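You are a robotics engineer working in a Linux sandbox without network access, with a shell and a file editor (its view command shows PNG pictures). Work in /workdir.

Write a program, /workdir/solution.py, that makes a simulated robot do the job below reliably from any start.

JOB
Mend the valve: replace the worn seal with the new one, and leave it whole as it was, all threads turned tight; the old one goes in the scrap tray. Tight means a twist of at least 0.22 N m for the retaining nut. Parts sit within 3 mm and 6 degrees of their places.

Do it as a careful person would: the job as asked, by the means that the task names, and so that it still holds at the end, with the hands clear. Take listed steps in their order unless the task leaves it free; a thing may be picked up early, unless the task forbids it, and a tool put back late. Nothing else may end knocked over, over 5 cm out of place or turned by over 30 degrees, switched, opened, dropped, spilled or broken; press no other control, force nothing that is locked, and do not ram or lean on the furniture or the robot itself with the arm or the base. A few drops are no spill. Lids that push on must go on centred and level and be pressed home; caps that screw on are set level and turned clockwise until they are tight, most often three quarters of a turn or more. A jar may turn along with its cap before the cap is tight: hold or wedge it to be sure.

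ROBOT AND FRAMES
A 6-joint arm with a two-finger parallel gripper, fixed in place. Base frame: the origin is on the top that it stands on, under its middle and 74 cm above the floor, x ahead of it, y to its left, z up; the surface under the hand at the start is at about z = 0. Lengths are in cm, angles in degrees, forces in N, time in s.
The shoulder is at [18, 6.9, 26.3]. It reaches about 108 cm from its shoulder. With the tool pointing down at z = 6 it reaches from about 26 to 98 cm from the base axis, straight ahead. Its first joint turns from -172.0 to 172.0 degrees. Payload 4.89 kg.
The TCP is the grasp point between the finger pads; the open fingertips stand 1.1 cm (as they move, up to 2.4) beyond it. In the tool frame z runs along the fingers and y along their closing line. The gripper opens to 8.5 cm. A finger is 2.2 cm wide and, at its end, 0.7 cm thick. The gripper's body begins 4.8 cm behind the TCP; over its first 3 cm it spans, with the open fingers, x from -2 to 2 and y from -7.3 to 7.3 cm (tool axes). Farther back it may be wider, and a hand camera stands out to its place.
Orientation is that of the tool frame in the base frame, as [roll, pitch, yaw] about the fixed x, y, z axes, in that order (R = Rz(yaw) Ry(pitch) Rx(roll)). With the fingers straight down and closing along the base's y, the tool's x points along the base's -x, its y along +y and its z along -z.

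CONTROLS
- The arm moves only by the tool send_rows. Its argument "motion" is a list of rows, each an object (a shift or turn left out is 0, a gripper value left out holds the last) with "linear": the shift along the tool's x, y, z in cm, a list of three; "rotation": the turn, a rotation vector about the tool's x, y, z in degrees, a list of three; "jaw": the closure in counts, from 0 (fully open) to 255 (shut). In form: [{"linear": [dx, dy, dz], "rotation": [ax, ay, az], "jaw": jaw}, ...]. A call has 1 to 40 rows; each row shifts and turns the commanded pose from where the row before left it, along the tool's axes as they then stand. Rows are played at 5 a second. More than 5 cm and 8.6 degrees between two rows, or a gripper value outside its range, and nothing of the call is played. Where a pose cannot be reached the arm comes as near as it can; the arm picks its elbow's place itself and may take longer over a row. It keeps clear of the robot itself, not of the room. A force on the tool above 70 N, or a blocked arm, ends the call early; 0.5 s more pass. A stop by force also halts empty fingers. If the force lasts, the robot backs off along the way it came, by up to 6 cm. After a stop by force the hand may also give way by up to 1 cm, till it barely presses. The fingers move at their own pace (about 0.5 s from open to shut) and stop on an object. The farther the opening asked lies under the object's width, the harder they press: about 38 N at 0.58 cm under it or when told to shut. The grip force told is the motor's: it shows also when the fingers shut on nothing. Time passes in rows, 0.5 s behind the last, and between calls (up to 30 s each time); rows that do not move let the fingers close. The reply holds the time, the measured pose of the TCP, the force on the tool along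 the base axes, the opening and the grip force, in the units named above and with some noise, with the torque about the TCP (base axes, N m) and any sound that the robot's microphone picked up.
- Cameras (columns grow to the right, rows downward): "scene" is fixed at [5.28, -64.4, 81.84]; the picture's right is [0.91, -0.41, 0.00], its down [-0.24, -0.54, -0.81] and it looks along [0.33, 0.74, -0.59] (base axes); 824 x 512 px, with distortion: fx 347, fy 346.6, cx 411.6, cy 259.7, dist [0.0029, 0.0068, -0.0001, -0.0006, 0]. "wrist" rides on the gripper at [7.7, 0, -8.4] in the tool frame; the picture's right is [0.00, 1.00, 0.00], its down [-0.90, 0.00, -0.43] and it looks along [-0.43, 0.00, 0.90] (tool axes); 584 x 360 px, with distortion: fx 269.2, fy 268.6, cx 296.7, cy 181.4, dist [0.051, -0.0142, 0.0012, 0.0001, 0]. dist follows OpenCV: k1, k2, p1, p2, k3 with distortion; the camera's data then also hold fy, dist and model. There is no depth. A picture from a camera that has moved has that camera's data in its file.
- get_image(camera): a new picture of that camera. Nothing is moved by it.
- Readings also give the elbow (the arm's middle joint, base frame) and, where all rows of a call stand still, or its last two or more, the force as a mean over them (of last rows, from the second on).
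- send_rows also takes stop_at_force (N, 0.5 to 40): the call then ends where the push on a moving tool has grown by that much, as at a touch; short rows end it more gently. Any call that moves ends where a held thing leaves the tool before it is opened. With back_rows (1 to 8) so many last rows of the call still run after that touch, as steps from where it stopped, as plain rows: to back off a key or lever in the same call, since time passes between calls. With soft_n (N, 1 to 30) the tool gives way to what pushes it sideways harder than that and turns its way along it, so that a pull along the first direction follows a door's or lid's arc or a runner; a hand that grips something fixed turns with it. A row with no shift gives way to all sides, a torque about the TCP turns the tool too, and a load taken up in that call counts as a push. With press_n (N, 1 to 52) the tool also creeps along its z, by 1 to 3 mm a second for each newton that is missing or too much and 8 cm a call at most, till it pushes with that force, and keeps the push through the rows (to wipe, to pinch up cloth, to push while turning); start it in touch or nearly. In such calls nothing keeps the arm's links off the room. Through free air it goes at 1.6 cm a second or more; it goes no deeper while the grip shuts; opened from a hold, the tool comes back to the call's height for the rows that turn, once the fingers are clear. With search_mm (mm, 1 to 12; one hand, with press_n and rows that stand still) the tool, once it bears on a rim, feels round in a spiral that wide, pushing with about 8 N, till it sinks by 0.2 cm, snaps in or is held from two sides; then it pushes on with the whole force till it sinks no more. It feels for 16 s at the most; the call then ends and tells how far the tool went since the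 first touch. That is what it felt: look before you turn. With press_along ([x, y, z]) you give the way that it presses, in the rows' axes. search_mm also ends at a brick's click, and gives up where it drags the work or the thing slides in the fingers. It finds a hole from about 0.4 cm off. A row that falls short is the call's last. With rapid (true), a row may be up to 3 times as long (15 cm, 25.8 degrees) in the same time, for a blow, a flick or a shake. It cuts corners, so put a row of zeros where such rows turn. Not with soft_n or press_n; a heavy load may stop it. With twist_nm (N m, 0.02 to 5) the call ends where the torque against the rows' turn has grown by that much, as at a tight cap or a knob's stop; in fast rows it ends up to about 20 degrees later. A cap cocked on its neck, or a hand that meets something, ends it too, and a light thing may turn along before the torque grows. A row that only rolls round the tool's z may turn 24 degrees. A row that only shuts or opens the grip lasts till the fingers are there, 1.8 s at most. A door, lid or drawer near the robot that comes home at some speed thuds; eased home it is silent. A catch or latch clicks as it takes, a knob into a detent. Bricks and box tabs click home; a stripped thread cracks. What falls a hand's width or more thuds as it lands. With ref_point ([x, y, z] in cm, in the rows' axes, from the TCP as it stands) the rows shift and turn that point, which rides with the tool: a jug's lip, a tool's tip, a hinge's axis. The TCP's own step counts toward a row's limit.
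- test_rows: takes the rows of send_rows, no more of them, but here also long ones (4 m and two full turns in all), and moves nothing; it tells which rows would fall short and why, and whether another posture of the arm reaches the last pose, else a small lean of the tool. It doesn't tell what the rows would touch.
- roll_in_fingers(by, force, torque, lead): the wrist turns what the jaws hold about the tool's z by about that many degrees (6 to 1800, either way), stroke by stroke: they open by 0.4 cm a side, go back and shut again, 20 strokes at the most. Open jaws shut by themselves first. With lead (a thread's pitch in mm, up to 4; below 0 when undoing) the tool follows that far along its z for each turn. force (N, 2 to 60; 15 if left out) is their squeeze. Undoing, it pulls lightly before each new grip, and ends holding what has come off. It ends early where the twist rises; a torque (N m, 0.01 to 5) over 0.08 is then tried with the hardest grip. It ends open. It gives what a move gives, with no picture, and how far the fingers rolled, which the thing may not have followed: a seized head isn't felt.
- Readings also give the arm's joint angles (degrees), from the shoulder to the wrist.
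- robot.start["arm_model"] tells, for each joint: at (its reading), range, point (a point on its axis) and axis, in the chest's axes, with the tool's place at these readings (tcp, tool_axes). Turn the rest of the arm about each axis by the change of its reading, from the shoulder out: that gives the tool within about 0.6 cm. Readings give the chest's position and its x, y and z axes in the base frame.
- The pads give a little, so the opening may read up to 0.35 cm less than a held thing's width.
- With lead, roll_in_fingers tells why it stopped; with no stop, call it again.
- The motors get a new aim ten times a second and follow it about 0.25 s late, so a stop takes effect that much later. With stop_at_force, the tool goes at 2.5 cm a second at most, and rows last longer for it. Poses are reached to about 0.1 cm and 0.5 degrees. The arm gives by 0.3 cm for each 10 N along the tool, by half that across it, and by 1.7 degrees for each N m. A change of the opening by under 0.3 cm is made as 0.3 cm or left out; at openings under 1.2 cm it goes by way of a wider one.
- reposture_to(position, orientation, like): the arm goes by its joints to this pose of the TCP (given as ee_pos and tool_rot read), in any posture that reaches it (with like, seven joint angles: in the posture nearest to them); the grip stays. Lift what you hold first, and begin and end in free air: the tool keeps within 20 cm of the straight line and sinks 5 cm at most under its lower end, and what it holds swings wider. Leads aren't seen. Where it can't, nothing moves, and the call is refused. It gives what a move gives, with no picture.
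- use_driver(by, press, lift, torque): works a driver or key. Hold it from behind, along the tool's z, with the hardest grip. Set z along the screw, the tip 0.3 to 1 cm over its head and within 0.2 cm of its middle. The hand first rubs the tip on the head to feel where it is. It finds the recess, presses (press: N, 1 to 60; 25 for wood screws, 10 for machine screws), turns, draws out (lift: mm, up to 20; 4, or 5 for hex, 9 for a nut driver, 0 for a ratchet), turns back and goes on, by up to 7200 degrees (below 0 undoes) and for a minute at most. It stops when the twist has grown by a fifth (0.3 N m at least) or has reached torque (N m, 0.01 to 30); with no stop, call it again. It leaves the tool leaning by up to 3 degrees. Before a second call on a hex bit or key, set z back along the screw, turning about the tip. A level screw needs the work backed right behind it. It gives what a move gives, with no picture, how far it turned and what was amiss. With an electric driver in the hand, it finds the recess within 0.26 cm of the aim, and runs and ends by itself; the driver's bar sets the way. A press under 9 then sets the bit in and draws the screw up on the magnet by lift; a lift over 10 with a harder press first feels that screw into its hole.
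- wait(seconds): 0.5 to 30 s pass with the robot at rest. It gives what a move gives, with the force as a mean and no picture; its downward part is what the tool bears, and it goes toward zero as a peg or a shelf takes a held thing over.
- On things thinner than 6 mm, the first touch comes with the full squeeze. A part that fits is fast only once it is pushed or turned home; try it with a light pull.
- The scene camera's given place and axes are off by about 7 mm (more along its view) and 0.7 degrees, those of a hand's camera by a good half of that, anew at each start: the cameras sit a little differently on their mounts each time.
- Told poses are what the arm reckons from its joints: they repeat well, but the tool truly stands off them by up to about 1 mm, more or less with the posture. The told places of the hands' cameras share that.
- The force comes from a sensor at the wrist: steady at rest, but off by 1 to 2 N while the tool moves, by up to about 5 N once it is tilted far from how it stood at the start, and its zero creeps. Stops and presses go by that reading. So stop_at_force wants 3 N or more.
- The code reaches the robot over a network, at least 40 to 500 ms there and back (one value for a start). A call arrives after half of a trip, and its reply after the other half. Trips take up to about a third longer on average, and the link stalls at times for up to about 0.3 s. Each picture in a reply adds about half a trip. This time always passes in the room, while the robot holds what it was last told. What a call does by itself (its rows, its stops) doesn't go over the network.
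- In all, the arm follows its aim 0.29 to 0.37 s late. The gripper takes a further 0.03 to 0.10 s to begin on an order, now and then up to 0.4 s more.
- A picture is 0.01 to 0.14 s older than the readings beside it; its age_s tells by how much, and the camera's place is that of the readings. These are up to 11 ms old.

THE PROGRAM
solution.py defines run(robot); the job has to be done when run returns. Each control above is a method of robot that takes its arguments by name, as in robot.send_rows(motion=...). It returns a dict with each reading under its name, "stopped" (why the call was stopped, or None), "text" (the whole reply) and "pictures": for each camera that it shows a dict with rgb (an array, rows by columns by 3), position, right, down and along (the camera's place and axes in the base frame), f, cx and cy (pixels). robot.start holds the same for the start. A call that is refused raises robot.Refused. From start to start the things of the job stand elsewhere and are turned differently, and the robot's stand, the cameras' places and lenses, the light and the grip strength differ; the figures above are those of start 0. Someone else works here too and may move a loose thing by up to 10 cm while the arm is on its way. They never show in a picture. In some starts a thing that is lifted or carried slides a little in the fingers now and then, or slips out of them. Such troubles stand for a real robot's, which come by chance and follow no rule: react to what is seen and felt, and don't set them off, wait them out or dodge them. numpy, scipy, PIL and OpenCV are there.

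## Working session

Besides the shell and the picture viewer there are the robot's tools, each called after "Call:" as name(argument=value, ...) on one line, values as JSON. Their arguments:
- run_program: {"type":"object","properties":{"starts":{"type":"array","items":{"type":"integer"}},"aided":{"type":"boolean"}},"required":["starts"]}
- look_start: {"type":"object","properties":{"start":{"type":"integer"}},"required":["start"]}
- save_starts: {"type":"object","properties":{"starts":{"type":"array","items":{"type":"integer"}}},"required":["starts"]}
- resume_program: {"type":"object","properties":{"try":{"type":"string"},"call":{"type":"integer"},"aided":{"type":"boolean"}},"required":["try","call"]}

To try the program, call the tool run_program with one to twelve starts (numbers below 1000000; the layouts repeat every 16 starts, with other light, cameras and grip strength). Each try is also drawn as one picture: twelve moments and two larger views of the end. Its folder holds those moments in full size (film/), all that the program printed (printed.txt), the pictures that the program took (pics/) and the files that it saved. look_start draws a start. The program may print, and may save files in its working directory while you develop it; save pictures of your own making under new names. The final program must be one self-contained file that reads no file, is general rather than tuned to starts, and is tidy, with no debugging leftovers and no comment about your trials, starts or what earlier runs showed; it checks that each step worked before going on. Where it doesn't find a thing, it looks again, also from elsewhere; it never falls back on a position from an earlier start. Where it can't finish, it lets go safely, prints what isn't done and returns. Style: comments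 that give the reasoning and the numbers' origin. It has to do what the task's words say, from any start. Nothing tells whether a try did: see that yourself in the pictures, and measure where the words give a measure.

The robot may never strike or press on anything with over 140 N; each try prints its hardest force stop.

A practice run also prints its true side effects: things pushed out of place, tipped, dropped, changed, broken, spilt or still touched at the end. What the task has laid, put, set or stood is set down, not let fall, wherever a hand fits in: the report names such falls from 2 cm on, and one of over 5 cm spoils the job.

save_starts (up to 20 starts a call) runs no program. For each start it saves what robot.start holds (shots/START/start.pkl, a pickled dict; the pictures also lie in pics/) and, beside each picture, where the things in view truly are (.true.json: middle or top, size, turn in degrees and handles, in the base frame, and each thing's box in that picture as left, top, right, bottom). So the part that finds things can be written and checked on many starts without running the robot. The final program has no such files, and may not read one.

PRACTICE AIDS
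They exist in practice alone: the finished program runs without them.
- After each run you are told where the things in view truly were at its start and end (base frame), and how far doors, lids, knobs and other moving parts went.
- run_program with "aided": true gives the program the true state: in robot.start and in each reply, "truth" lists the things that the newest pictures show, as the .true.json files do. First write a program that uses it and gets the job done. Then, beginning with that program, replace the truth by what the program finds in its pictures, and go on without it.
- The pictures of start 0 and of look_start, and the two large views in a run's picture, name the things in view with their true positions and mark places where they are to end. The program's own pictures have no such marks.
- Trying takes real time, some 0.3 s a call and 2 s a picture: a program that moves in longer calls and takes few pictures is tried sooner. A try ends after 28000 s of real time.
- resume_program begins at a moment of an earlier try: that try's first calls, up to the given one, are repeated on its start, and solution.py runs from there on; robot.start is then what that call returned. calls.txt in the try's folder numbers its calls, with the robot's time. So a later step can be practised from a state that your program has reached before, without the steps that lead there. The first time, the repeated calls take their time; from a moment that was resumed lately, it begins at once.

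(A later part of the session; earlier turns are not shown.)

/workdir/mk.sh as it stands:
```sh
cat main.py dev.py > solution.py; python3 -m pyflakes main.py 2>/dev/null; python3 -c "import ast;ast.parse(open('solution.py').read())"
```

```bash
cd /workdir && sed -n 620,1130p main.py
```

```text
TRAVEL_HEIGHT = 28   # the fingers, and what they hold, pass 3 cm over the whole valve
TILTS = -66, 47      # the hand's range close over the table: beyond it the wrist or the camera would touch
SHUT = 0.0           # an opening that gives the hardest grip
REST = {'linear': [0, 0, 0]}


def approach(yaw, tilt):
    """The offset from which the hand comes to the stem: from above, and 5 cm from behind if it is tilted."""
    return 3 * UP - 5 * np.sign(tilt) * heading(yaw) if abs(tilt) > 10 else 7.5 * UP


@dataclass
class Hold:
    """A part in the fingers."""
    part: Part
    pose: Pose          # in the tool's frame
    width: float        # of the part between the fingers
    lean: float = 0.0   # toward the hand's yaw, at which it is to be set down

    @property
    def tilt(self):
        """The tilt of the hand that gives the part that lean."""
        x, _, z = self.pose.axes[:, 2]
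        return wrap(np.degrees(np.arctan2(-x, -z)) - self.lean)

    def limit_tilt(self):
        """A part that has turned far in the fingers has to be set down leaning."""
        self.lean += self.tilt - np.clip(self.tilt, *TILTS)

    def tcp(self, place, yaw):
        """The TCP's place when the part rests on that place."""
        shape = self.part.shape
        return place + shape.lift(self.lean) * UP - tool_axes(yaw, self.tilt) @ self.pose.outward(shape.middle)


def rightings(part, pose):
    """The ways to take a fallen part so that it can be set down nearer to upright: (cost, TCP, yaw, tilt, hold).

    The fingers close square to its axis, and it turns about their closing line as the hand's tilt changes. That
    tilt has a range of less than half a turn, so a part on its top needs two goes.
    """
    # The leans to set it down at, with their costs. By their shapes, the rigid parts rock upright from 49 degrees
    # or less, the button over its conical underside from more, and a seal from 79; on its edge a seal does not
    # stay. The worn seal may lie either way up.
    rigid = {0: 0, 15: 1, 30: 2, 90: 6, 180: 14}
    goals = {WORN_SEAL: {0: 0, 180: 0}, NEW_SEAL: {0: 0, 70: 6, 180: 14}, BUTTON: {70: 3, **rigid}}.get(part, rigid)
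    shape, axis = part.shape, pose.axes[:, 2]
    middle = pose.outward(shape.middle)
    yaws = [yaw for yaw in azimuth(axis) + np.arange(0, 360, 15) if abs(axis @ heading(yaw + 90)) < 0.2]
    for yaw, tilt in product(yaws, (-45, -30, 0, 30, 45)):
        lean = np.degrees(np.arctan2(axis @ heading(yaw), axis[2]))
        within = [(cost, side * goal) for goal, cost in goals.items() for side in (1, -1)
                  if TILTS[0] < wrap(tilt + lean - side * goal) < TILTS[1]]
        if not within:
            continue
        cost, goal = min(within)
        by_hub = shape is SEAL and goal == 0
        width = 2 * shape.radius if shape is SEAL and not by_hub else part.width
        # The pads' last 2 cm take it at its middle, or as much higher as keeps their corners off the ground, both
        # now and when it is set down, and off a seal's flange.
        offset = np.zeros(3)
        for resting, room in ((lean, 0.25), (goal, 0.6 if by_hub else 0.25)):
            up, a = leaning(lean - resting, yaw) @ UP, np.radians(tilt + lean - resting)
            offset += up * max(0, np.cos(a) + 1.1 * abs(np.sin(a)) + room - shape.lift(resting) - offset @ up)
        axes = tool_axes(yaw, tilt)
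        tool = Pose(middle + offset - (finger_reach(width) - 1) * axes[:, 2], axes)
        yield cost, tool.origin, yaw, tilt, Hold(part, tool.sees(shape.posed(middle, leaning(lean, yaw))), width, goal)


class Arm:
    """Moves in terms of the TCP's place, the hand's yaw and its tilt, always from the pose last measured."""

    def __init__(self, robot):
        self.robot = robot
        self.reply = robot.start
        self.first_joint = level(robot.start['arm_model']['point'][0])
        self.camera = Camera()
        self.obstacle = self.first_joint   # the valve, once it is found

    @property
    def tool(self):
        axes = Rotation.from_euler('xyz', self.reply['tool_rot'], degrees=True).as_matrix()
        return Pose(np.array(self.reply['ee_pos'], float), axes)

    @property
    def at(self):
        return self.tool.origin

    @property
    def yaw(self):
        # The last joint turns less than half a turn either way from the arm's own bearing.
        bearing = self.bearing(self.at)
        return bearing + wrap(azimuth(self.tool.axes[:, 1]) - 90 - bearing)

    @property
    def tilt(self):
        along = self.tool.axes[:, 2]
        return np.degrees(np.arctan2(along @ heading(self.yaw), -along[2]))

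    @property
    def opening(self):
        return self.reply['grip_width']

    @property
    def force(self):
        """The upward force on the tool."""
        return self.reply.get('mean force', self.reply['contact_force'])[2]

    def bearing(self, place):
        return azimuth(place - self.first_joint)

    def radius(self, place):
        return apart(place, self.first_joint)

    def polar(self, radius, bearing, z):
        return self.first_joint + radius * heading(bearing) + z * UP

    def stations(self, way, step, angle):
        """Even steps through the (place, yaw, tilt) of the way. They swing round the first joint, clear of the robot."""
        last = np.array([self.radius(self.at), self.bearing(self.at), self.at[2], self.yaw, self.tilt])
        for place, yaw, tilt in way:
            goal = np.array([self.radius(place), self.bearing(place), place[2], yaw, tilt])
            change = goal - last
            length = np.linalg.norm([change[0], np.radians(change[1]) * max(goal[0], last[0]), change[2]])
            count = int(max(length / step, np.hypot(*change[3:]) / angle)) + 1
            for k in range(1, count + 1):
                between = last + change * k / count
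                yield self.polar(*between[:3]), *between[3:]
            last = goal

    def rows(self, way, step, angle):
        poses = [self.tool] + [Pose(place, tool_axes(yaw, tilt)) for place, yaw, tilt in self.stations(way, step, angle)]
        return [{'linear': row.origin.tolist(), 'rotation': Rotation.from_matrix(row.axes).as_rotvec(degrees=True).tolist()}
                for row in map(Pose.sees, poses, poses[1:])]

    def can_reach(self, way):
        return 'every row is in reach' in self.robot.test_rows(motion=self.rows(way, 12, 30)[:40])['text']

    def play(self, rows, **stops):
        """Returns whether a force or a twist ended the rows early."""
        for first in range(0, len(rows), 40):
            self.reply = self.robot.send_rows(motion=rows[first:first + 40], **stops)
            if 'left the tool' in (self.reply['stopped'] or ''):
                raise Lost('it slipped out of the fingers')
            if self.reply['stopped']:
                return True
        return False

    def follow(self, way, step=3.0, **stops):
        """Goes along a way that should be free, and comes to rest for a sharp picture."""
        # Rows count from the commanded pose. After a stop that is not the measured one, which takes a second go.
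        for stretch in (way, way[-1:]):
            if self.play(self.rows(stretch, step, 7) + [REST], **stops):
                raise Mishap('the hand met something')
            if np.linalg.norm(self.at - way[-1][0]) < 0.6:
                return
        raise Mishap('the arm fell short')

    def go(self, place, step=3.0, **stops):
        self.follow([(place, self.yaw, self.tilt)], step, **stops)

    def way_to(self, place, yaw, tilt, nearest, wide):
        """Up, across and down.

        Near the base the raised arm would meet the robot's body; there it rises outward, to the `nearest` radius.
        The wide way turns the hand far enough out for the wrist to clear the upper arm.
        """
        def over(point):
            outward = self.polar(max(self.radius(point), nearest), self.bearing(point), 0)
            return (outward if apart(outward, self.obstacle) > 16 else level(point)) + max(point[2], TRAVEL_HEIGHT) * UP

        way = [(over(self.at), self.yaw, self.tilt), (over(place), yaw, tilt), (place, yaw, tilt)]
        if wide:
            far = self.polar(60, self.bearing(place), TRAVEL_HEIGHT + 8)
            way[1:1] = [(far, self.yaw + self.bearing(place) - self.bearing(self.at), self.tilt), (far, yaw, tilt)]
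        return way

    def reachable_way(self, place, yaw, tilt, onward=()):
        """A way to the place from whose end the `onward` places are in reach as well, or None."""
        radii = (0, 44) if min(self.radius(self.at), self.radius(place)) < 44 else (0,)
        ways = (self.way_to(place, yaw, tilt, nearest, wide) for nearest in radii for wide in (False, True))
        return next((way for way in ways if self.can_reach(way + [(point, yaw, tilt) for point in onward])), None)

    def travel(self, place, yaw, tilt):
        way = self.reachable_way(place, yaw, tilt)
        if way is None:
            raise OutOfReach('the arm cannot get there')
        self.follow(way)

    def shift(self, rise, step, **stops):
        """Straight up or down from the commanded pose, in touch or not. Returns whether a force stopped it."""
        count = int(abs(rise) / step) + 1
        return self.play([{'linear': (self.tool.axes.T @ UP * rise / count).tolist()}] * count + [REST] * 2, **stops)

    def jaws(self, opening):
        """The opening falls evenly from 8.52 cm at count 0 to nothing at 255."""
        count = int(np.clip(round(255 * (1 - opening / 8.52)), 0, 255))
        self.reply = self.robot.send_rows(motion=[{'jaw': count}, REST, REST])

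    def roll(self, **how):
        self.reply = self.robot.roll_in_fingers(**how)
        return self.reply['stopped'] or ''

    def look(self):
        return View(self.robot.get_image(camera='wrist')['pictures']['wrist'], self.camera, self.opening)

    def balls(self, place, yaw, tilt, opening):
        """Fingers, gripper, camera, wrist and forearm as balls: their middles and radii."""
        half = opening / 2
        fingers = [(0, half + 0.4, finger_reach(opening) - 0.8, 1.1), (0, half + 0.7, -1.5, 1.2),
                   (0, half + 1.8, -4, 1.7), (0, 4.5, -6.3, 2.6)]
        balls = np.array(fingers + [(x, -y, z, r) for x, y, z, r in fingers] + [
            (0, 0, -8, 3.5), (0, 0, -13, 4.2), (0, 0, -18, 4.2), (0, 0, -24.2, 5),
            (8.2, 0, -9.7, 1.9), (5, 0, -11, 2), (-4, 0, -10, 2.2)])
        tool = Pose(place, tool_axes(yaw, tilt))
        # By the arm's model the wrist is 24.2 cm behind the TCP and 13.4 cm left of the first joint's plane; the
        # next joint lies 10 cm nearer the base, square to the tool, and the forearm ends 12.7 cm right of that.
        wrist = tool.outward(-24.2 * UP)
        left = heading(self.bearing(wrist) + 90 - np.degrees(np.arcsin(min(13.4 / self.radius(wrist), 1))))
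        link = np.cross(left, tool.axes[:, 2])
        joint = wrist + 10 * link / max(np.linalg.norm(link), 1e-6)
        end = joint - 12.7 * left
        # Forearm (39.2 cm) and upper arm (42.5 cm) make a triangle with the line to the shoulder, 26.3 cm up.
        back = self.first_joint + 26.3 * UP - end
        span = np.linalg.norm(back)
        rise = np.degrees(np.arccos(np.clip((39.2 ** 2 + span ** 2 - 42.5 ** 2) / (2 * 39.2 * span), -1, 1)))
        forearm = end + np.outer([0, 7, 14, 21], turn(rise * left) @ back / span)
        return np.vstack([tool.outward(balls[:, :3]), joint, forearm]), np.append(balls[:, 3], [5, 5, 4.5, 4.5, 4.5])


# ---------------------------------------------------------------- the table

class Table:
    """What is known of the work place."""

    def __init__(self, valve, views):
        self.valve = valve
        self.views = list(views)
        self.tray = None
        self.loose = {}   # the pose in which each part off the valve was last seen or left
        self.taken = []   # places that turned out to be no good for parking
        ground = grid(valve, 50, 2.0)
        self.edges = ConvexHull(ground[self.empty(ground[:, None] + circle(3, 0, 8)).all(1), :2]).equations

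    def empty(self, points):
        """A point is in free air, or on bare table, if any of the first views shows table through it."""
        return np.any([view.shows('table', points)[0] for view in self.views], 0)

    def inset(self, points):
        """How far the points are inside the nearest edge."""
        return -(points[..., :2] @ self.edges[:, :2].T + self.edges[:, 2]).max(-1)

    def beyond_edge(self, points):
        """No table shows through such points, but nothing stands there either."""
        return self.inset(points) < 0

    def inland(self, place):
        """The place, or the nearest to it that leaves the hand room from the table's edges: a wall may be there."""
        for edge in np.tile(self.edges, (2, 1)):
            place = place - max(place[:2] @ edge[:2] + edge[2] + 10, 0) * level(edge)
        return place

    def posts(self, without):
        """The known things as upright cylinders: places, radius, height."""
        posts = [([pose.origin], part.shape.radius, part.shape.height)
                 for part, pose in self.loose.items() if part is not without]
        if without is not VALVE:
            posts += [([self.valve], 8.5, 0.8), ([self.valve], 4.4, 3.0), ([self.valve], 2.9, STACK.height)]
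        if self.tray is not None:
            posts.append((self.tray.outward(TRAY.points), 0.5, 2.2))
        return posts

    def gaps(self, middles, radii, without):
        """The room between each known thing and each ball."""
        gaps = []
        for places, radius, height in self.posts(without):
            beside, above = apart(middles[:, None], np.array(places)).min(1) - radius, middles[:, 2] - height
            gaps.append(np.hypot(beside.clip(0), above.clip(0)) + np.maximum(beside, above).clip(None, 0) - radii)
        return np.array(gaps)

    def unseen(self, middles, radii):
        """For each ball, the share of its surroundings that is neither seen to be empty nor over bare table."""
        probes = middles[:, None] + (radii[:, None, None] + 1) * np.vstack([circle(1, 0, 8), circle(0.7, -0.7, 4)])
        probes[..., 2] = probes[..., 2].clip(0.3)
        return 1 - (self.empty(probes) | self.empty(level(probes)) | self.beyond_edge(probes)).mean(1)

    def crowding(self, middles, radii, without):
        """How far the balls cut into a 2 cm margin round the known things, and into space not seen to be empty."""
        gaps = self.gaps(middles, radii, without)
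        return ((2 - gaps).clip(0) ** 2 + 30 * (-gaps).clip(0)).sum() + 4 * self.unseen(middles, radii).sum()

    def take_in(self, view, parts, half):
        """Looks for the parts round their last places. Returns those seen.

        The parts that are hardest to mistake are matched first, and keep the others off their places.
        """
        seen = []
        for part in (NEW_SEAL, FLOAT, PISTON, NUT, BUTTON, WORN_SEAL):
            if part not in parts:
                continue
            places = grid(self.loose[part].origin, half, 0.4) if part in self.loose else grid(self.valve, 50, 0.5)
            keep = apart(places, self.valve) > 6
            for other in seen:
                keep &= apart(places, self.loose[other].origin) > 3.5
            support, pose = spot_part(view, part, places[keep])
            if support > part.support and self.on_table(part, pose.origin, view):
                self.loose[part] = pose
                seen.append(part)
        return seen

    def behind_valve(self, place, view):
        return STACK.hides((place + UP - self.valve)[None], view.eye().origin - self.valve)[0]

    def on_table(self, part, place, view):
        """Rules out the prints on the leaflet, the floor, and the valve's own top.

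        All but the new seal were on the valve at first, so they can only stand where the table was bare.
        """
        radius, share = (4.5, 0.35) if part is NEW_SEAL else (2, 0.9)
        return not self.behind_valve(place, view) and self.empty(place + circle(radius, 0)).mean() > share

    def grounds(self, place):
        """The heights that a thing fallen there may rest on: the table, the valve's plate, the tray's floor."""
        rests = [(0.7, self.valve, 12)] + ([(TRAY_FLOOR, self.tray.origin, 9)] if self.tray else [])
        return [0] + [height for height, middle, reach in rests if apart(place, middle) < reach]

    def open_ground(self, places):
        """Which places are on the plate, in the tray, or on table that was bare at first."""
        bare = self.empty(level(places)[..., None, :] + circle(3.3, 0, 8)).mean(-1) > 0.6
        return bare | (apart(places, self.valve) < 11) | (apart(places, self.tray.origin) < 9 if self.tray else False)

    def newcomers(self, pairs, colour):
        """Places on open ground where something has turned up that is not a known part."""
        places = grid(self.valve, 66, 0.8)
        places = places[self.open_ground(places)]
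        for known in [self.valve] + [pose.origin for pose in self.loose.values()]:
            places = places[apart(places, known) > 4.6]
        body = places[:, None] + np.vstack([circle(1.4, 1.2, 6), circle(2.1, 1.0, 8)])
        new, seen = np.sum([view.news(earlier, colour, body) for view, earlier in pairs], (0, 3))
        # What only one view shows may be anywhere along its line of sight.
        return peaks(places, new / np.maximum(seen, 1.5 * body.shape[1]), 6, 0.25, 4)

    def in_tray(self, shape, pose):
        """Whether the thing lies flat on the tray's floor."""
        flat = min(pose.lean, 180 - pose.lean) < 10 and shape.lowest(pose) < TRAY_FLOOR + 0.4
        return flat and self.tray is not None and abs(self.tray.inward(pose.origin)[:2]).max() < 3


# ---------------------------------------------------------------- the job

ATTEMPTS = 8
CARRY_HEIGHT = 9   # of a held part's foot; the tallest loose thing, the piston, is 5.2 cm high
TIGHT = 0.45   # N m: twice what the job asks for, which leaves room for the sensor's drift


class Job:
    def __init__(self, robot):
        self.robot = robot
        self.arm = Arm(robot)
        self.table = None
        self.untouched = {WORN_SEAL, PISTON, FLOAT, NUT, BUTTON}   # still in their seats
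        self.missing = set()   # parts that may be on the stem or off it, and lie in any way
        self.hold = None
        self.blanks = []       # places where a fallen part seemed to lie, and has not been gripped since
        self.failed_ways = []  # yaws and tilts at which a fallen part could not be taken
        self.first_views = []  # with the places and turns of the hand that they were taken from

    def steps(self):
        yield 'find the valve', self.survey
        for part in (BUTTON, NUT, FLOAT, PISTON):
            yield f'take off the {part.name}', partial(self.persist, self.take_off, part)
        yield 'lay the worn seal in the scrap tray', partial(self.persist, self.scrap, WORN_SEAL)
        for part in (NEW_SEAL, PISTON, FLOAT):
            yield f'put on the {part.name}', partial(self.persist, self.put_on, part)
        yield 'screw the retaining nut on tight', partial(self.persist, self.screw_on, NUT)
        yield 'put on the flush button', partial(self.persist, self.put_on, BUTTON)

    def persist(self, step, part):
        """Does the step, starting it afresh after a mishap."""
        for attempt in range(ATTEMPTS):
            try:
                if attempt:
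                    self.clear_hand()
                return step(part)
            except Mishap as mishap:
                print(f'{part.name}: {mishap}; trying again')
                if isinstance(mishap, Lost):
                    self.hold = None
                # After two failures nothing is taken for granted about where and how it lies.
                if isinstance(mishap, Lost) or attempt:
                    self.missing.add(part)
        raise GiveUp(f'the {part.name} failed {ATTEMPTS} times')

    def clear_hand(self):
        """Raises the hand to travel height, and sets down on the table what it still holds."""
        arm = self.arm
        if not self.hold:
            arm.jaws(min(arm.opening + 1.5, 8.5))
        if not arm.shift(max(TRAVEL_HEIGHT - arm.at[2], 0), 1.0, stop_at_force=40) and arm.at[2] < TRAVEL_HEIGHT - 1:
            # With the elbow fully bent, or close to the base, the hand can only rise by coming upright and outward.
            ways = [[(arm.polar(arm.radius(arm.at) + out, arm.bearing(arm.at), TRAVEL_HEIGHT), arm.yaw, 0)]
                    for out in (0, 10, 20)]
            arm.follow(next(filter(arm.can_reach, ways), ways[0]), 1.0, stop_at_force=15)
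        if self.hold:
            self.check_hold(arm.look())
            self.park(self.hold.part)

    # ---- looking

    def overviews(self):
        """Pairs of views by both cameras: those of the start, then new ones with the arm in other places."""
        arm, pictures = self.arm, self.robot.start['pictures']
        scene = View(pictures['scene'], Camera())
        yield scene, View(pictures['wrist'], arm.camera, arm.opening)
        # The hand starts over the table and keeps over it, since a wall may stand anywhere else.
        table = scene.tint_at(level(arm.at) + circle(15, 0))
        places = [arm.polar(48, arm.bearing(arm.at) + side, 0) for side in (-30, 30, -60, 60)]
        places = [level(arm.at)] + [place for place in places if scene.share('table', place + circle(15, 0), table) > 0.6]
        for place, turned in product(places, (-70, 70)):
            view = self.look_from(place + 46 * UP, turned)
            yield filter(None, (self.scene_view(), view))

    def find_valve(self):
        """Returns the valve's pose and a view of it from straight in front."""
        arm = self.arm
        for views in self.overviews():
            pose = spot_valve(views, arm.first_joint, 90)
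            view = pose and self.look_from(arm.polar(max(arm.radius(pose.origin) - 12, 44), arm.bearing(pose.origin), 46), 0)
            support, pose = fit_square(view, VALVE, pose.origin) if view else (0, None)
            if support > 0.5:
                return pose, view
        raise GiveUp('the valve is nowhere to be seen')

    def scene_view(self):
        return View(self.robot.get_image(camera='scene')['pictures']['scene'], Camera())

    def look_from(self, place, turned):
        """A view with the fingers down and the hand turned from the arm's bearing, or None if out of reach."""
        way = self.arm.reachable_way(place, self.arm.bearing(place) + turned, 0)
        if way is None:
            return None
        self.arm.follow(way, 4)
        return self.arm.look()

    def survey(self):
        """Finds the valve's axis, and with it how the wrist camera sits, from views all round and at all heights."""
        arm = self.arm
        arm.jaws(8.5)
        pose, view = self.find_valve()
        arm.camera.tint = view.tint_at(pose.origin + ROUND_PLATE)
        out = heading(arm.bearing(pose.origin))
        self.first_views = [(view, arm.at, 0)]
        for ahead, z, turned in ((14, 44, 90), (0, 46, -90), (0, 31, -110), (-2, 38, 0), (0, 28, 120), (-2, 28, 0)):
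            view = self.look_from(pose.origin + ahead * out + z * UP, turned)
            self.first_views += [(view, arm.at, turned)] if view else []
        views = [view for view, _, _ in self.first_views]
        _, pose = fit(views, VALVE, pose, SLIDE + SWIVEL + MOUNT, (10, 6, 4))

        scene = self.scene_view()
        scene.camera.tint = scene.tint_at(pose.origin + ROUND_PLATE)
        self.table = Table(pose.origin, views + [scene])
        support, pose = fit(views + [self.side_view()], VALVE, pose, SLIDE + SWIVEL + MOUNT, (5, 3, 2, 2))
        if support < 0.5:
            raise GiveUp('the views of the valve do not agree')
        self.table.valve = arm.obstacle = pose.origin
        for view in views[:3]:
            self.table.take_in(view, [NEW_SEAL], 12)
        trays = [tray for tray in (spot_tray(view, pose.origin, 50) for view in views) if tray]
        self.table.tray = min(trays, key=lambda tray: sum(apart(tray.origin, other.origin) for other in trays), default=None)

    def side_view(self, besides=()):
        """Looks at the middle of the stem from 29 cm, which shows all of it, and from low enough to tell heights."""
        def lookout(yaw):
            sight = WRIST_CAMERA.outward(29 * UP)
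            return self.table.valve + 11 * UP - tool_axes(yaw, 30) @ sight
        yaw = self.choose_yaw(lookout, 30, 8.5, VALVE, besides)
        self.arm.travel(lookout(yaw), yaw, 30)
        self.arm.jaws(8.5)
        return self.arm.look()

    def height_on_stem(self, part):
        """The height of the part's foot on the stem, or None. Unless one view shows it clearly, others are added."""
        views, yaws, support = [], [], 0
        while len(views) < 3 and support < part.on_stem + 0.1:
            views.append(self.side_view(yaws))
            yaws.append(self.arm.yaw)
            support, pose = fit_on_stem(views, part, self.table.valve)
        return pose.origin[2] if support > part.on_stem else None

    def look_at(self, place, z, turned):
        """A view of the place from about that height, or None."""
        arm = self.arm
        # The camera looks ahead: its picture's middle is a fifth of the height before the TCP.
        over = self.table.inland(place - 0.2 * z * heading(arm.bearing(place) + turned))
        # Near the base the raised arm would meet the robot's body; the wide lens sees it from farther out too.
        views = (self.look_from(arm.polar(np.clip(arm.radius(over), nearest, 85), arm.bearing(over), z), turned)
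                 for nearest in (36, 44, 52))
        return next(filter(None, views), None)

    def lookouts(self, place):
        """Views of the place from above; then from other sides, and from higher up over the table round it."""
        valve = self.table.valve
        sights = [(place, 30, 60), (place, 30, -60), (place, 44, 0)]
        sights += [(valve + 25 * heading(self.arm.bearing(valve) + side), 44, 0) for side in (0, -60, -120, 60, 120)]
        return filter(None, (self.look_at(*sight) for sight in sights))

    def locate(self, part):
        """The part's pose off the valve and a view that shows it. Anything loose may have been moved."""
        self.arm.jaws(8.5)
        searches = [self.search_standing, self.search_fallen]
```

```bash
cd /workdir && sed -n 1130,1420p main.py
```

```text
        searches = [self.search_standing, self.search_fallen]
        for search in reversed(searches) if part in self.missing else searches:
            view = search(part)
            if view:
                return self.table.loose[part], view
        raise GiveUp(f'the {part.name} is nowhere to be seen')

    def search_standing(self, part):
        table = self.table
        parts = {part, *table.loose} - ({WORN_SEAL} - {part})
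        for count, view in enumerate(self.lookouts(table.loose[part].origin if part in table.loose else table.valve)):
            if part in table.take_in(view, parts, 14 if count < 2 else 45):
                return view
        return None

    def search_fallen(self, part):
        """Looks at each suspect place from three sides, until a match leaves no doubt."""
        table, results = self.table, []
        for place in self.suspects(part):
            views = filter(None, (self.look_at(place, 30, turned) for turned in (-110, 0, 110)))
            views = [view for view in views if not table.behind_valve(place, view)]
            support, pose = fit_fallen(views, part, place, table.grounds(place)) if len(views) > 1 else (0, None)
            if pose is None:
                continue
            # The valve's seat is white and round too, so a match beside it counts for less.
            middle = pose.outward(part.shape.middle)
            support -= np.interp(apart(middle, table.valve), [4.5, 5, 8, 9], [1, 0.1, 0.1, 0])
            known = any(apart(middle, other.origin) < 2.5 for other in table.loose.values())
            if support > part.support - 0.04 and table.open_ground(middle) and not known:
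                doubt = 0.15 * sum(apart(middle, blank) < 2 for blank in self.blanks)
                results.append((support - doubt, (pose, views[-1])))
            if best_of(results)[0] > part.support + 0.05:
                break
        if not results:
            return None
        table.loose[part], view = best_of(results)[1]
        self.blanks.append(table.loose[part].outward(part.shape.middle))
        return view

    def suspects(self, part):
        """Where a fallen part may lie: where it was left, or where the table has changed since the first views."""
        table = self.table
        if part in table.loose:
            yield level(table.loose.pop(part).outward(part.shape.middle))
        # It may still have been rolling the first time.
        for _ in range(2):
            pairs = [(self.look_from(place, turned), earlier) for earlier, place, turned in self.first_views]
            pairs = [pair for pair in pairs if pair[0]]
            for view, _ in pairs[:3]:
                table.take_in(view, table.loose.keys() - {WORN_SEAL}, 4)
            yield from table.newcomers(pairs, part.colour)

    def check_hold(self, view):
        """Sees whether the part is still in the fingers, and follows it if it has slid or turned in them."""
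        arm, hold = self.arm, self.hold
        part, shape = hold.part, hold.part.shape
        if arm.opening < 1.2:
            raise Lost('the fingers are empty')
        if part is WORN_SEAL:
            return
        tool = arm.tool
        across, closing, along = tool.axes.T
        start = tool.carries(hold.pose)
        # Rubber gives along the closing line.
        squash = np.eye(3) - np.outer(closing, closing) * (1 - min(arm.opening / hold.width + 0.02, 1))

        def in_fingers(pose, shift, angle, reaches):
            freedoms = [freedom(shift=shift * across), freedom(shift=shift * along), freedom(shift=0.08 * closing),
                        freedom(rotation=angle * closing), freedom(rotation=np.cross(closing, UP))]
            support, pose = fit([view], shape, Pose(pose.origin, squash @ pose.axes), freedoms, reaches, shape.height / 2)
            return support, Pose(pose.origin, np.linalg.inv(squash) @ pose.axes)

        def plausible(pose):
            return part.colour == 'plain' or coloured([view], part, pose) > 0.4

        unmoved, _ = in_fingers(start, 0.12, 1, (4, 3, 2.5))
        if unmoved > 0.5 and plausible(start):
            return
        shifts = grid(0 * UP, 1.5, 0.1)[:, :2] @ np.array([across, along])
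        starts = []
        for angle in range(-30, 31, 5):
            axes = turn(angle * closing) @ start.axes
            sharpness, slid = best_shift([view], shape, shape.posed(start.outward(shape.middle), squash @ axes), shifts)
            starts.append((sharpness, Pose(slid.origin, axes)))
        results = [in_fingers(pose, 0.4, 5, (5, 3, 2.5)) for pose in [start] + best_few(starts, 4)]
        support, pose = best_of(result for result in results if plausible(result[1]))
        if pose is None:
            raise Lost('the fingers are empty')
        # A ring's rims are easily taken for one another, so only a much better match counts as a slide.
        if support > max(1.5 * unmoved, 0.5):
            hold.pose = tool.sees(pose)

    # ---- planning

    def hand_cost(self, place, yaw, tilt, opening, without):
        """How little room the hand has. Tilted, it is best turned 65 degrees aside, which clears the robot."""
        best = 65 if tilt > 10 else -115 if tilt < -10 else 0
        awkward = ((wrap(yaw - self.arm.bearing(place)) - best) / 70) ** 2
        return awkward + self.table.crowding(*self.arm.balls(place, yaw, tilt, opening), without)

    def can_work_at(self, place, yaw, tilt):
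        """Whether the hand gets there from behind with room to spare, and from there straight up, as far as it lifts."""
        top = level(place) + UP * (TRAVEL_HEIGHT if apart(place, self.table.valve) < 3 else place[2] + CARRY_HEIGHT)
        return self.arm.reachable_way(place + 1.3 * approach(yaw, tilt), yaw, tilt, [place, top]) is not None

    def choose_yaw(self, tcp, tilt, opening, without, besides=()):
        """The reachable yaw at which the hand has most room; `tcp` gives the TCP's place for a yaw."""
        def cost(yaw):
            # A held part is not swung round more than needed.
            swing = abs(yaw - self.arm.yaw) / 45 if self.hold else 0
            return swing + self.hand_cost(tcp(yaw), yaw, tilt, opening, without)

        yaws = self.arm.bearing(tcp(0)) + np.arange(-135, 136, 10)
        for yaw in sorted((yaw for yaw in yaws if all(abs(yaw - other) > 25 for other in besides)), key=cost):
            if self.can_work_at(tcp(yaw), yaw, tilt):
                return yaw
        raise OutOfReach('the arm cannot get there')

    def choose_righting(self, part, pose):
        """The TCP, yaw, tilt and hold of the best reachable way to take a fallen part."""
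        arm, options = self.arm, []
        for cost, place, yaw, tilt, hold in rightings(part, pose):
            yaw = arm.bearing(place) + wrap(yaw - arm.bearing(place))
            above = arm.balls(place + approach(yaw, tilt), yaw, tilt, 8.5)
            cost += max(self.hand_cost(place, yaw, tilt, hold.width + gap, part) for gap in (0, 1.4))
            cost += 0.3 * self.table.crowding(*above, part)
            # A wall may stand at the table's edge, and a way that has just failed is likely to fail again.
            cost += 2 * self.table.beyond_edge(above[0][:-4]).sum() + abs(tilt) / 45
            cost += sum(15 for other in self.failed_ways if np.hypot(wrap(yaw - other[0]), tilt - other[1]) < 25)
            options.append((cost, place, yaw, tilt, hold))
        # From about 120 on, the hand or the arm would be well inside something.
        for cost, *option in sorted(options, key=lambda option: option[0]):
            if cost < 120 and self.can_work_at(*option[:3]):
                return option
        raise OutOfReach('the hand has no room to take it')

    def choose_parking(self, part):
        """A bare spot near the valve, with room for the hand and well away from all else."""
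        arm, table = self.arm, self.table
        places = grid(table.valve, 36, 2.0)
        # Nearer than 36 cm to the first joint the wrist cannot point the fingers down at the table.
        places = places[(apart(places, table.valve) > 15) & (arm.radius(places) > 36) & (arm.radius(places) < 78)]
        places = places[table.empty(places[:, None] + np.vstack([circle(r, 0) for r in (2, 4.5, 7)])).all(1)]
        if not len(places):
            raise GiveUp('there is no room to set parts down')
        costs = 0.01 * (apart(places, arm.at) ** 2 + apart(places, table.valve) ** 2)
        # Whatever topples or is moved should stay clear of the table's edge, and of tall things like the leaflet.
        costs += 0.08 * (22 - table.inset(places)).clip(0) ** 2
        for radius, z, weight in ((11, 0, 10), (14, 8, 40)):
            ring = places[:, None] + circle(radius, z)
            costs += weight * (~table.empty(ring) & ~(table.beyond_edge(ring) & (z > 0))).mean(1)
        # The camera needs clear table behind the new seal when that is picked up.
        others = [(pose.origin, 16 if other is NEW_SEAL else 11.5) for other, pose in table.loose.items() if other is not part]
        others += [(place, 12) for place in table.taken] + ([(table.tray.origin, 16)] if table.tray else [])
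        for place, room in others:
            costs += 0.5 * (room - apart(places, place)).clip(0) ** 2

        def total(k):
            yaws = arm.bearing(places[k]) + np.array([55, 80, 105] if part.tilt else [-45, 0, 45])
            return costs[k] + min(table.crowding(*arm.balls(part.grasp(places[k], yaw), yaw, part.tilt, 8), part)
                                  for yaw in yaws)

        return places[min(np.argsort(costs)[:60], key=total)]

    def foot_height(self):
        return self.arm.tool.outward(self.hold.pose.origin)[2]

    # ---- taking

    def take_off(self, part):
        if self.take_from_stem(part):
            self.park(part)
        else:
            self.stand_up(part)

    def take(self, part):
        if self.take_from_stem(part):
            return
        pose, view = self.stand_up(part)
        with suppress(OutOfReach):
            return self.take_standing(part, pose, view)
        # Beyond the reach of its usual grasp, it is first fetched like a fallen part.
        self.take_fallen(part, pose)
        self.park(part)
        self.take_standing(part, *self.stand_up(part))

    def grip(self, hold, firmly):
        """Shuts the fingers on a part. A light grip squeezes a seal by 0.5 cm, which leaves its bore open."""
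        arm = self.arm
        arm.jaws(SHUT if firmly else hold.width - 0.5)
        # The pads give by up to 0.35 cm; a seal off the stem is squashed to 2.2 cm.
        shape = hold.part.shape
        least, most = (2.0, hold.width + 0.3) if shape is SEAL else (hold.width - 0.45, 2 * shape.radius + 0.1)
        if not least < arm.opening < most:
            raise Mishap('the fingers did not close on it')
        self.blanks.clear()
        # The fingers centre it on their closing line.
        hold.pose.origin[1] -= hold.pose.outward(shape.middle)[1]
        self.hold = hold

    def take_from_stem(self, part):
        """Returns whether the part was there."""
        height = self.height_on_stem(part) if part in self.missing else part.seat if part in self.untouched else None
        self.untouched.discard(part)
        if height is None:
            return False
        self.missing.add(part)
        arm, foot = self.arm, self.table.valve + height * UP
        opening = part.width + 2
        yaw = self.choose_yaw(lambda yaw: part.grasp(foot, yaw), part.tilt, opening, VALVE)
        grasp = part.grasp(foot, yaw)
        arm.travel(grasp + approach(yaw, part.tilt), yaw, part.tilt)
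        arm.jaws(opening)
        arm.go(grasp, 1.0, stop_at_force=8)
        self.grip(Hold(part, arm.tool.sees(upright(foot)), part.width), part is not NEW_SEAL or height < THREAD_TOP - 1.5)
        if part is NUT:
            self.unscrew_nut(height)
        # The button pops off and a seal drags along the whole stem; the others come freely.
        if arm.shift(STEM_TOP + 2.2 - self.foot_height(), 0.5, stop_at_force=40 if part.shape is SEAL or part is BUTTON else 15):
            self.hold = None
            raise Mishap('it sticks on the stem')
        self.check_hold(arm.look())
        self.missing.discard(part)
        return True

    def unscrew_nut(self, height):
        """The right-hand thread has a pitch of 2 mm and about seven turns; a call does some two of them."""
        arm, hold, force = self.arm, self.hold, 30
        self.hold = None
        if height > NUT.seat + 0.8:
            # On the very start of the thread it binds against undoing, until it has been run on a little.
            arm.roll(by=180, force=20, lead=2)
        for _ in range(8):
            ending = arm.roll(by=-1800, force=force, lead=-2)
            if 'come off' in ending:
                self.hold = Hold(NUT, Pose(hold.pose.origin * UP, hold.pose.axes), NUT.width)
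                return
            if ending:
                force = 60
        raise Mishap('it does not come off its thread')

    def stand_up(self, part):
        """Sees to it that the part stands on the bare table. Returns its pose and a view that shows it."""
        for _ in range(5):
            pose, view = self.locate(part)
            if pose.stands:
                self.missing.discard(part)
                return pose, view
            self.take_fallen(part, pose)
            self.park(part)
        raise Mishap('it does not stay upright')

    def take_standing(self, part, pose, view):
        arm, opening, pose = self.arm, part.width + 2, upright(level(pose.origin))
        yaw = self.choose_yaw(lambda yaw: part.grasp(pose.origin, yaw), part.tilt, opening, part)
        # A second look from 7 cm over the grasp shows whether it is still there.
        arm.travel(part.grasp(pose.origin, yaw) + 7 * UP - (3 * heading(yaw) if part.tilt else 0), yaw, part.tilt)
        close = arm.look()
        support, seen = fit([close], part.shape, pose, SLIDE, (8, 5, 3, 2))
        if support < part.support - 0.15 or apart(seen.origin, pose.origin) > 0.8:
            raise Mishap('it is no longer where it was seen')
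        _, pose = fit([view, close], part.shape, seen, SLIDE, (3, 2))
        self.table.loose[part] = pose
        arm.jaws(opening)
        arm.go(part.grasp(pose.origin, yaw), 1.0, stop_at_force=6)
        self.grip(Hold(part, arm.tool.sees(pose), part.width), part is not NEW_SEAL)
        if part is NEW_SEAL:
            # So light a grip tells nothing by its width; 7 cm up, no neighbour can hide it from the camera.
            arm.go(arm.at + 7 * UP, 1.5)
            self.check_hold(arm.look())

    def take_fallen(self, part, pose):
        arm = self.arm
        self.missing.add(part)
        grasp, yaw, tilt, hold = self.choose_righting(part, pose)
        self.failed_ways.append((yaw, tilt))
        # Here the hand may be close to things, so it feels its way down from 15 cm above.
        arm.travel(grasp + approach(yaw, tilt) + 15 * UP, yaw, tilt)
        arm.jaws(hold.width + 1.4)
        arm.follow([(grasp + approach(yaw, tilt), yaw, tilt), (grasp, yaw, tilt)], 0.6, stop_at_force=6)
        self.grip(hold, part.shape is not SEAL)
        # It may lie against the valve, under the float's brim.
        arm.go(grasp + 3 * UP + heading(azimuth(grasp - self.table.valve)), 0.6, stop_at_force=15)
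        self.check_hold(arm.look())
        self.failed_ways.clear()

    # ---- delivering

    def exposure(self, way):
        """How much of the way the held part spends high up and near the table's edge, where a fall does most harm."""
        places = np.array([place for place, _, _ in self.arm.stations(way, 1, 3)])
```

```bash
cd /workdir && sed -n 1420,1690p main.py
```

```text
        places = np.array([place for place, _, _ in self.arm.stations(way, 1, 3)])
        feet = places[:, 2] - self.arm.at[2] + self.foot_height()
        return (feet ** 2 / self.table.inset(places).clip(3)).sum()

    def passable(self, way):
        """Whether the hand and the held part have room all along the way, or no less than at its ends."""
        arm, table, shape = self.arm, self.table, self.hold.part.shape
        gaps, unseen = [], []
        for place, yaw, tilt in [(arm.at, arm.yaw, arm.tilt), *arm.stations(way, 2, 8)]:
            held = Pose(place, tool_axes(yaw, tilt)).carries(self.hold.pose)
            middles, radii = arm.balls(place, yaw, tilt, arm.opening)
            middles, radii = np.vstack([middles, held.outward(shape.middle)]), np.append(radii, shape.radius)
            # No piece of the hand hangs lower than the part, so over the stem's top all known things are passed.
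            over_stem = shape.lowest(held) > STEM_TOP + 1.5
            gaps.append(np.inf if over_stem else table.gaps(middles, radii, self.hold.part).min())
            unseen.append(table.unseen(middles, radii) @ (middles[:, 2] - radii < TRAVEL_HEIGHT))
        return min(gaps) > min(2, gaps[0], gaps[-1]) - 0.3 and max(unseen) < max(unseen[0], unseen[-1]) + 0.5

    def carry(self, *goal):
        """Carries the held part to a (place, yaw, tilt), as low and as far from the table's edges as there is room for.

        The ways tried have a corner beside the valve, where the height changes, and turn the hand on one leg.
        """
        arm = self.arm
        arm.go(arm.at + max(CARRY_HEIGHT - self.foot_height(), 0) * UP)
        ends = (arm.at, arm.yaw, arm.tilt), goal
        corners = [*self.table.valve + circle(13, 0, 12), *(level(place) for place, _, _ in ends)]
        ways = [[(corner + place[2] * UP, yaw, tilt) for place, _, _ in ends] + [goal]
                for corner, (_, yaw, tilt) in product(corners, ends)]
        for way in sorted(ways + [[goal]], key=self.exposure):
            if self.passable(way) and arm.can_reach(way):
                return arm.follow(way)
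        arm.travel(*goal)

    def hover(self, place):
        """Carries the held part over the place, and looks."""
        hold = self.hold
        hold.limit_tilt()
        yaw = self.choose_yaw(lambda yaw: hold.tcp(place, yaw), hold.tilt, hold.width + 1.4, hold.part)
        # Tilted backward, the camera would have the part between itself and the place.
        self.carry(hold.tcp(place + CARRY_HEIGHT * UP, yaw), yaw, max(hold.tilt, 0))
        view = self.arm.look()
        self.check_hold(view)
        return view

    def set_down(self, place):
        """Lowers the held part until the force tells that it rests, and only then lets go."""
        arm, hold = self.arm, self.hold
        hold.limit_tilt()
        end = hold.tcp(place, arm.yaw)
        arm.follow([(end + 2.5 * UP, arm.yaw, hold.tilt)], 1.0, stop_at_force=8)
        if not arm.shift(-4.5, 0.25, stop_at_force=4) or arm.at[2] > end[2] + 1.5:
            raise Mishap('it did not come to rest on the table')
        arm.jaws(hold.width + 1.4)
        self.hold = None
        self.table.loose[hold.part] = upright(place)
        if abs(hold.lean) > 10:
            self.missing.add(hold.part)
        arm.shift(8, 2.0)

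    def park(self, part):
        table = self.table
        for _ in range(6):
            place = self.choose_parking(part)
            table.taken.append(place)
            try:
                view = self.hover(place)
            except OutOfReach:
                continue
            held = self.arm.tool.carries(self.hold.pose)
            spot = place + np.vstack([circle(1.5, 0), circle(3.5, 0)])
            spot = spot[~part.shape.hides(held.inward(spot), held.inward(view.eye().origin))]
            # The arm's shadow may be tinted, so the spot is compared with the table right round it as well.
            if max(view.share('table', spot), view.share('table', spot, view.tint_at(place + circle(6, 0)))) > 0.7:
                self.set_down(place)
                table.taken.pop()
                return
            table.take_in(view, table.loose.keys() - {part, WORN_SEAL}, 14)
        raise GiveUp(f'there is no room for the {part.name}')

    def locate_tray(self):
        table = self.table
        for view in self.lookouts(table.tray.origin if table.tray else table.valve):
            tray = spot_tray(view, table.valve, 55)
            if tray:
                table.tray = tray
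                return view
        raise GiveUp('the scrap tray is nowhere to be seen')

    def hover_over_tray(self):
        table = self.table
        for _ in range(4):
            tray = table.tray and spot_tray(self.hover(table.tray.origin + TRAY_FLOOR * UP), table.tray.origin, 12)
            if tray and apart(tray.origin, table.tray.origin) < 1.5:
                table.tray = tray
                return
            self.locate_tray()
        raise Mishap('the scrap tray is not where it was seen')

    def scrap(self, part):
        table = self.table
        if not self.take_from_stem(part):
            pose, view = self.locate(part)
            if table.in_tray(SEAL, pose):
                return
            if pose.stands:
                with suppress(OutOfReach):
                    self.take_standing(part, pose, view)
            if not self.hold:
                self.take_fallen(part, pose)
        self.hover_over_tray()
        self.set_down(table.tray.origin + TRAY_FLOOR * UP)
        # The seal covers over a quarter of the floor's middle.
        view = self.locate_tray()
        if view.share('orange', grid(table.tray.origin, 4, 0.4) + UP) > 0.86:
            raise Lost('it is not in the tray')

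    def put_on(self, part):
        self.take(part)
        arm, hold, valve = self.arm, self.hold, self.table.valve
        yaw = self.choose_yaw(lambda yaw: part.grasp(valve + part.seat * UP, yaw), part.tilt, part.width + 2, VALVE)
        self.carry(hold.tcp(valve + (STEM_TOP + 2.2) * UP, yaw), yaw, part.tilt)
        self.check_hold(arm.look())
        # A part that leans, or has slid toward the palm, would jam or bring the gripper's body against the stem.
        back = (valve - hold.tcp(valve, yaw)) @ heading(yaw)
        if abs(hold.tilt - part.tilt) > 4 or abs(back - part.back) > 0.6:
            raise Mishap('it has slid in the fingers')
        arm.follow([(hold.tcp(valve + (STEM_TOP + 0.8) * UP, yaw), yaw, hold.tilt)], 0.5, stop_at_force=6)
        {NEW_SEAL: self.slide_on_seal, NUT: self.start_nut, BUTTON: self.snap_on_button}.get(part, self.slide_on)(part)
        arm.jaws(part.width + 2)
        self.hold = None
        self.table.loose.pop(part, None)
        self.missing.add(part)
        arm.go(arm.at + approach(yaw, part.tilt), 1.5)
        if part is not NUT and not self.seated(part):
            raise Mishap('it does not sit in its place')

    def seated(self, part):
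        """Whether the part is seen at its height; the job allows 0.3 cm."""
        height = self.height_on_stem(part)
        return height is not None and abs(height - part.seat) < 0.25

    def lower_to(self, height, step, force):
        """Lowers the held part until its foot is at that height or the force has grown. Returns where the foot is."""
        self.arm.shift(height - self.foot_height(), step, stop_at_force=force)
        return self.foot_height()

    def feed_down(self, height, step, force, enough):
        """Like lower_to, but the hand gives way sideways, since a bore is only 0.04 cm wider than the stem.

        The stem's shoulder may stop it once or twice before the foot is lower than `enough`.
        """
        for _ in range(4):
            self.arm.shift(height - self.foot_height(), step, stop_at_force=force, soft_n=3)
            if self.foot_height() < enough:
                return
        raise Mishap('it does not go down the stem')

    def slide_on(self, part):
        self.feed_down(part.seat - 0.8, 0.4, 10, part.seat + 0.3)

    def slide_on_seal(self, part):
        arm = self.arm
        if self.lower_to(THREAD_TOP + 0.9, 0.2, 5) > THREAD_TOP + 1.4:
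            raise Mishap('it does not go over the pin')
        # The cone opens the bore; once the stem is in the hub, the hub can be gripped hard without squashing.
        self.lower_to(THREAD_TOP - 1.6, 0.2, 30)
        arm.jaws(SHUT)
        # It drags all the way down, with up to 20 N. Cocked on the stem's shoulder it would not move at all.
        if self.lower_to(THREAD_TOP - 4, 0.2, 20) > THREAD_TOP - 3:
            raise Mishap('it jams on the stem')
        self.lower_to(part.seat + 1.5, 0.5, 25)
        # A firm push sets it level on its seat.
        if not arm.shift(-3.5, 0.2, stop_at_force=25):
            raise Mishap('it slid in the fingers before it reached its seat')

    def start_nut(self, part):
        # The thread takes the nut about 1.2 cm over its seat.
        self.feed_down(part.seat, 0.2, 6, THREAD_TOP - 0.5)

    def screw_on(self, part):
        arm = self.arm
        self.put_on(part)
        for _ in range(3):
            height = self.height_on_stem(part)
            if height is None:
                raise Lost('it is not on the stem')
            grasp = part.grasp(self.table.valve + height * UP, 0)
            arm.travel(grasp + approach(0, 0), arm.bearing(grasp), 0)
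            arm.go(grasp, 1.0, stop_at_force=8)
            for _ in range(6):
                if arm.roll(by=1800, force=20, lead=2, torque=0.3):
                    break
            if self.twist_home() > 0.75 * TIGHT and self.seated(part):
                return
        raise Mishap('it does not get tight on its seat')

    def twist_home(self):
        """Turns the nut clockwise, a degree at a time, until it resists with TIGHT. Returns the twist reached."""
        arm = self.arm
        grasp = NUT.grasp(self.table.valve + NUT.seat * UP, 0)
        arm.follow([(grasp, arm.bearing(grasp), 0)], 0.5)
        zero = arm.reply['ft_torque'][2]
        arm.jaws(SHUT)
        for _ in range(30):
            twist = arm.reply['ft_torque'][2] - zero
            if twist > TIGHT:
                break
            arm.play([{'rotation': [0, 0, 1.0 if twist > 0.1 else 2.0]}, REST])
        arm.jaws(NUT.width + 2)
        return twist

    def snap_on_button(self, part):
        arm = self.arm
        zero = arm.force
        if self.lower_to(part.seat - 1.0, 0.1, 4) > part.seat + 0.7:
            # It stands on the pin's end: feel round for the socket.
            arm.play([REST] * 5, press_n=10, search_mm=4)
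            if self.foot_height() > part.seat + 0.7:
                raise Mishap('its socket does not find the pin')
        # The arm gives, so each 0.2 cm adds about 5 N. Beyond 30 N the fingers slide on the chrome.
        for _ in range(8):
            arm.shift(-0.2, 0.3)
            snapped = 'heard' in arm.reply['text']
            if snapped or arm.force - zero > 28:
                break
        arm.shift(0.03 * (arm.force - zero), 0.5)
        if not snapped:
            self.press_button()

    def press_button(self):
        """Presses on the button's top with the shut fingertips, harder than any push fit needs (45 N)."""
        arm = self.arm
        arm.jaws(BUTTON.width + 2)
        self.hold = None
        self.missing.add(BUTTON)
        arm.go(self.table.valve + (STACK.height + finger_reach(SHUT) + 1.5) * UP)
        arm.jaws(SHUT)
        zero = arm.force
        arm.shift(-2.5, 0.2, stop_at_force=5)
        for _ in range(14):
            arm.shift(-0.2, 0.3)
            if 'heard' in arm.reply['text'] or arm.force - zero > 48:
                break
        arm.shift(4, 1.0)

    def withdraw(self):
        """Sets down what is still held, if need be right where it is, and raises the hand clear of everything."""
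        arm = self.arm
        with suppress(GiveUp, Mishap, self.robot.Refused):
            self.clear_hand()
        if self.hold:
            with suppress(Mishap):
                arm.shift(-arm.at[2], 0.4, stop_at_force=4)
            arm.jaws(8.5)
        arm.shift(max(TRAVEL_HEIGHT + 10 - arm.at[2], 0), 2.0)


def run(robot):
    job = Job(robot)
    steps = list(job.steps())
    for done, (name, step) in enumerate(steps):
        try:
            step()
        except (GiveUp, Mishap, robot.Refused) as reason:
            print(f'Stopped: {reason}. Not done: ' + '; '.join(name for name, _ in steps[done:]) + '.')
            break
    else:
        print('The valve is whole on its new seal, the nut is tight, and the worn seal lies in the scrap tray.')
    job.withdraw()
```

```bash
cd /workdir && sh mk.sh && cp main.py main_v9.py && tail -5 solution.py && cat rep.py
```

```text
def run(robot):
    t=_time.process_time()
    try: _run(_Proxy(robot))
    except Exception: _log(_tb.format_exc()); raise
    finally: _log('cpu',_time.process_time()-t)
import sys,glob,re
for d in sorted(glob.glob('runs/%s_*'%sys.argv[1])):
    L=open(d+'/log.txt').read().split('\n')
    out=[]; part=''
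    for l in L:
        if l.startswith('====='): part=l[6:]
        if l.startswith(('PRINT','Trace','  File')) or re.match(r'[A-Za-z.]*(Error|Refused)',l):
            if 'valve is whole' not in l: out.append('  '+l[:200])
        m=re.match(r'## (hold|grip|locate) (.*?) (\[[^\]]*\] )?\(\[([^\]]*)\], .lean., ([\d.]+), (\d+)',l)
        if m:
            e=[abs(float(x)) for x in m.group(4).split(',')]
            if max(e)>0.3 or abs(float(m.group(5))-int(m.group(6)))>3: out.append('  '+part+': '+l[:120])
        if l.startswith('## twist'): tw=l[9:13]
        m=re.match(r'## yaw (-?\d+) crowd ([\d.]+)',l)
        if m and float(m.group(2))>32: out.append('  '+part+': '+l)
    print(d,[l for l in L if l.startswith(('cpu','## twist'))]); print('\n'.join(out)) if out else 0
```

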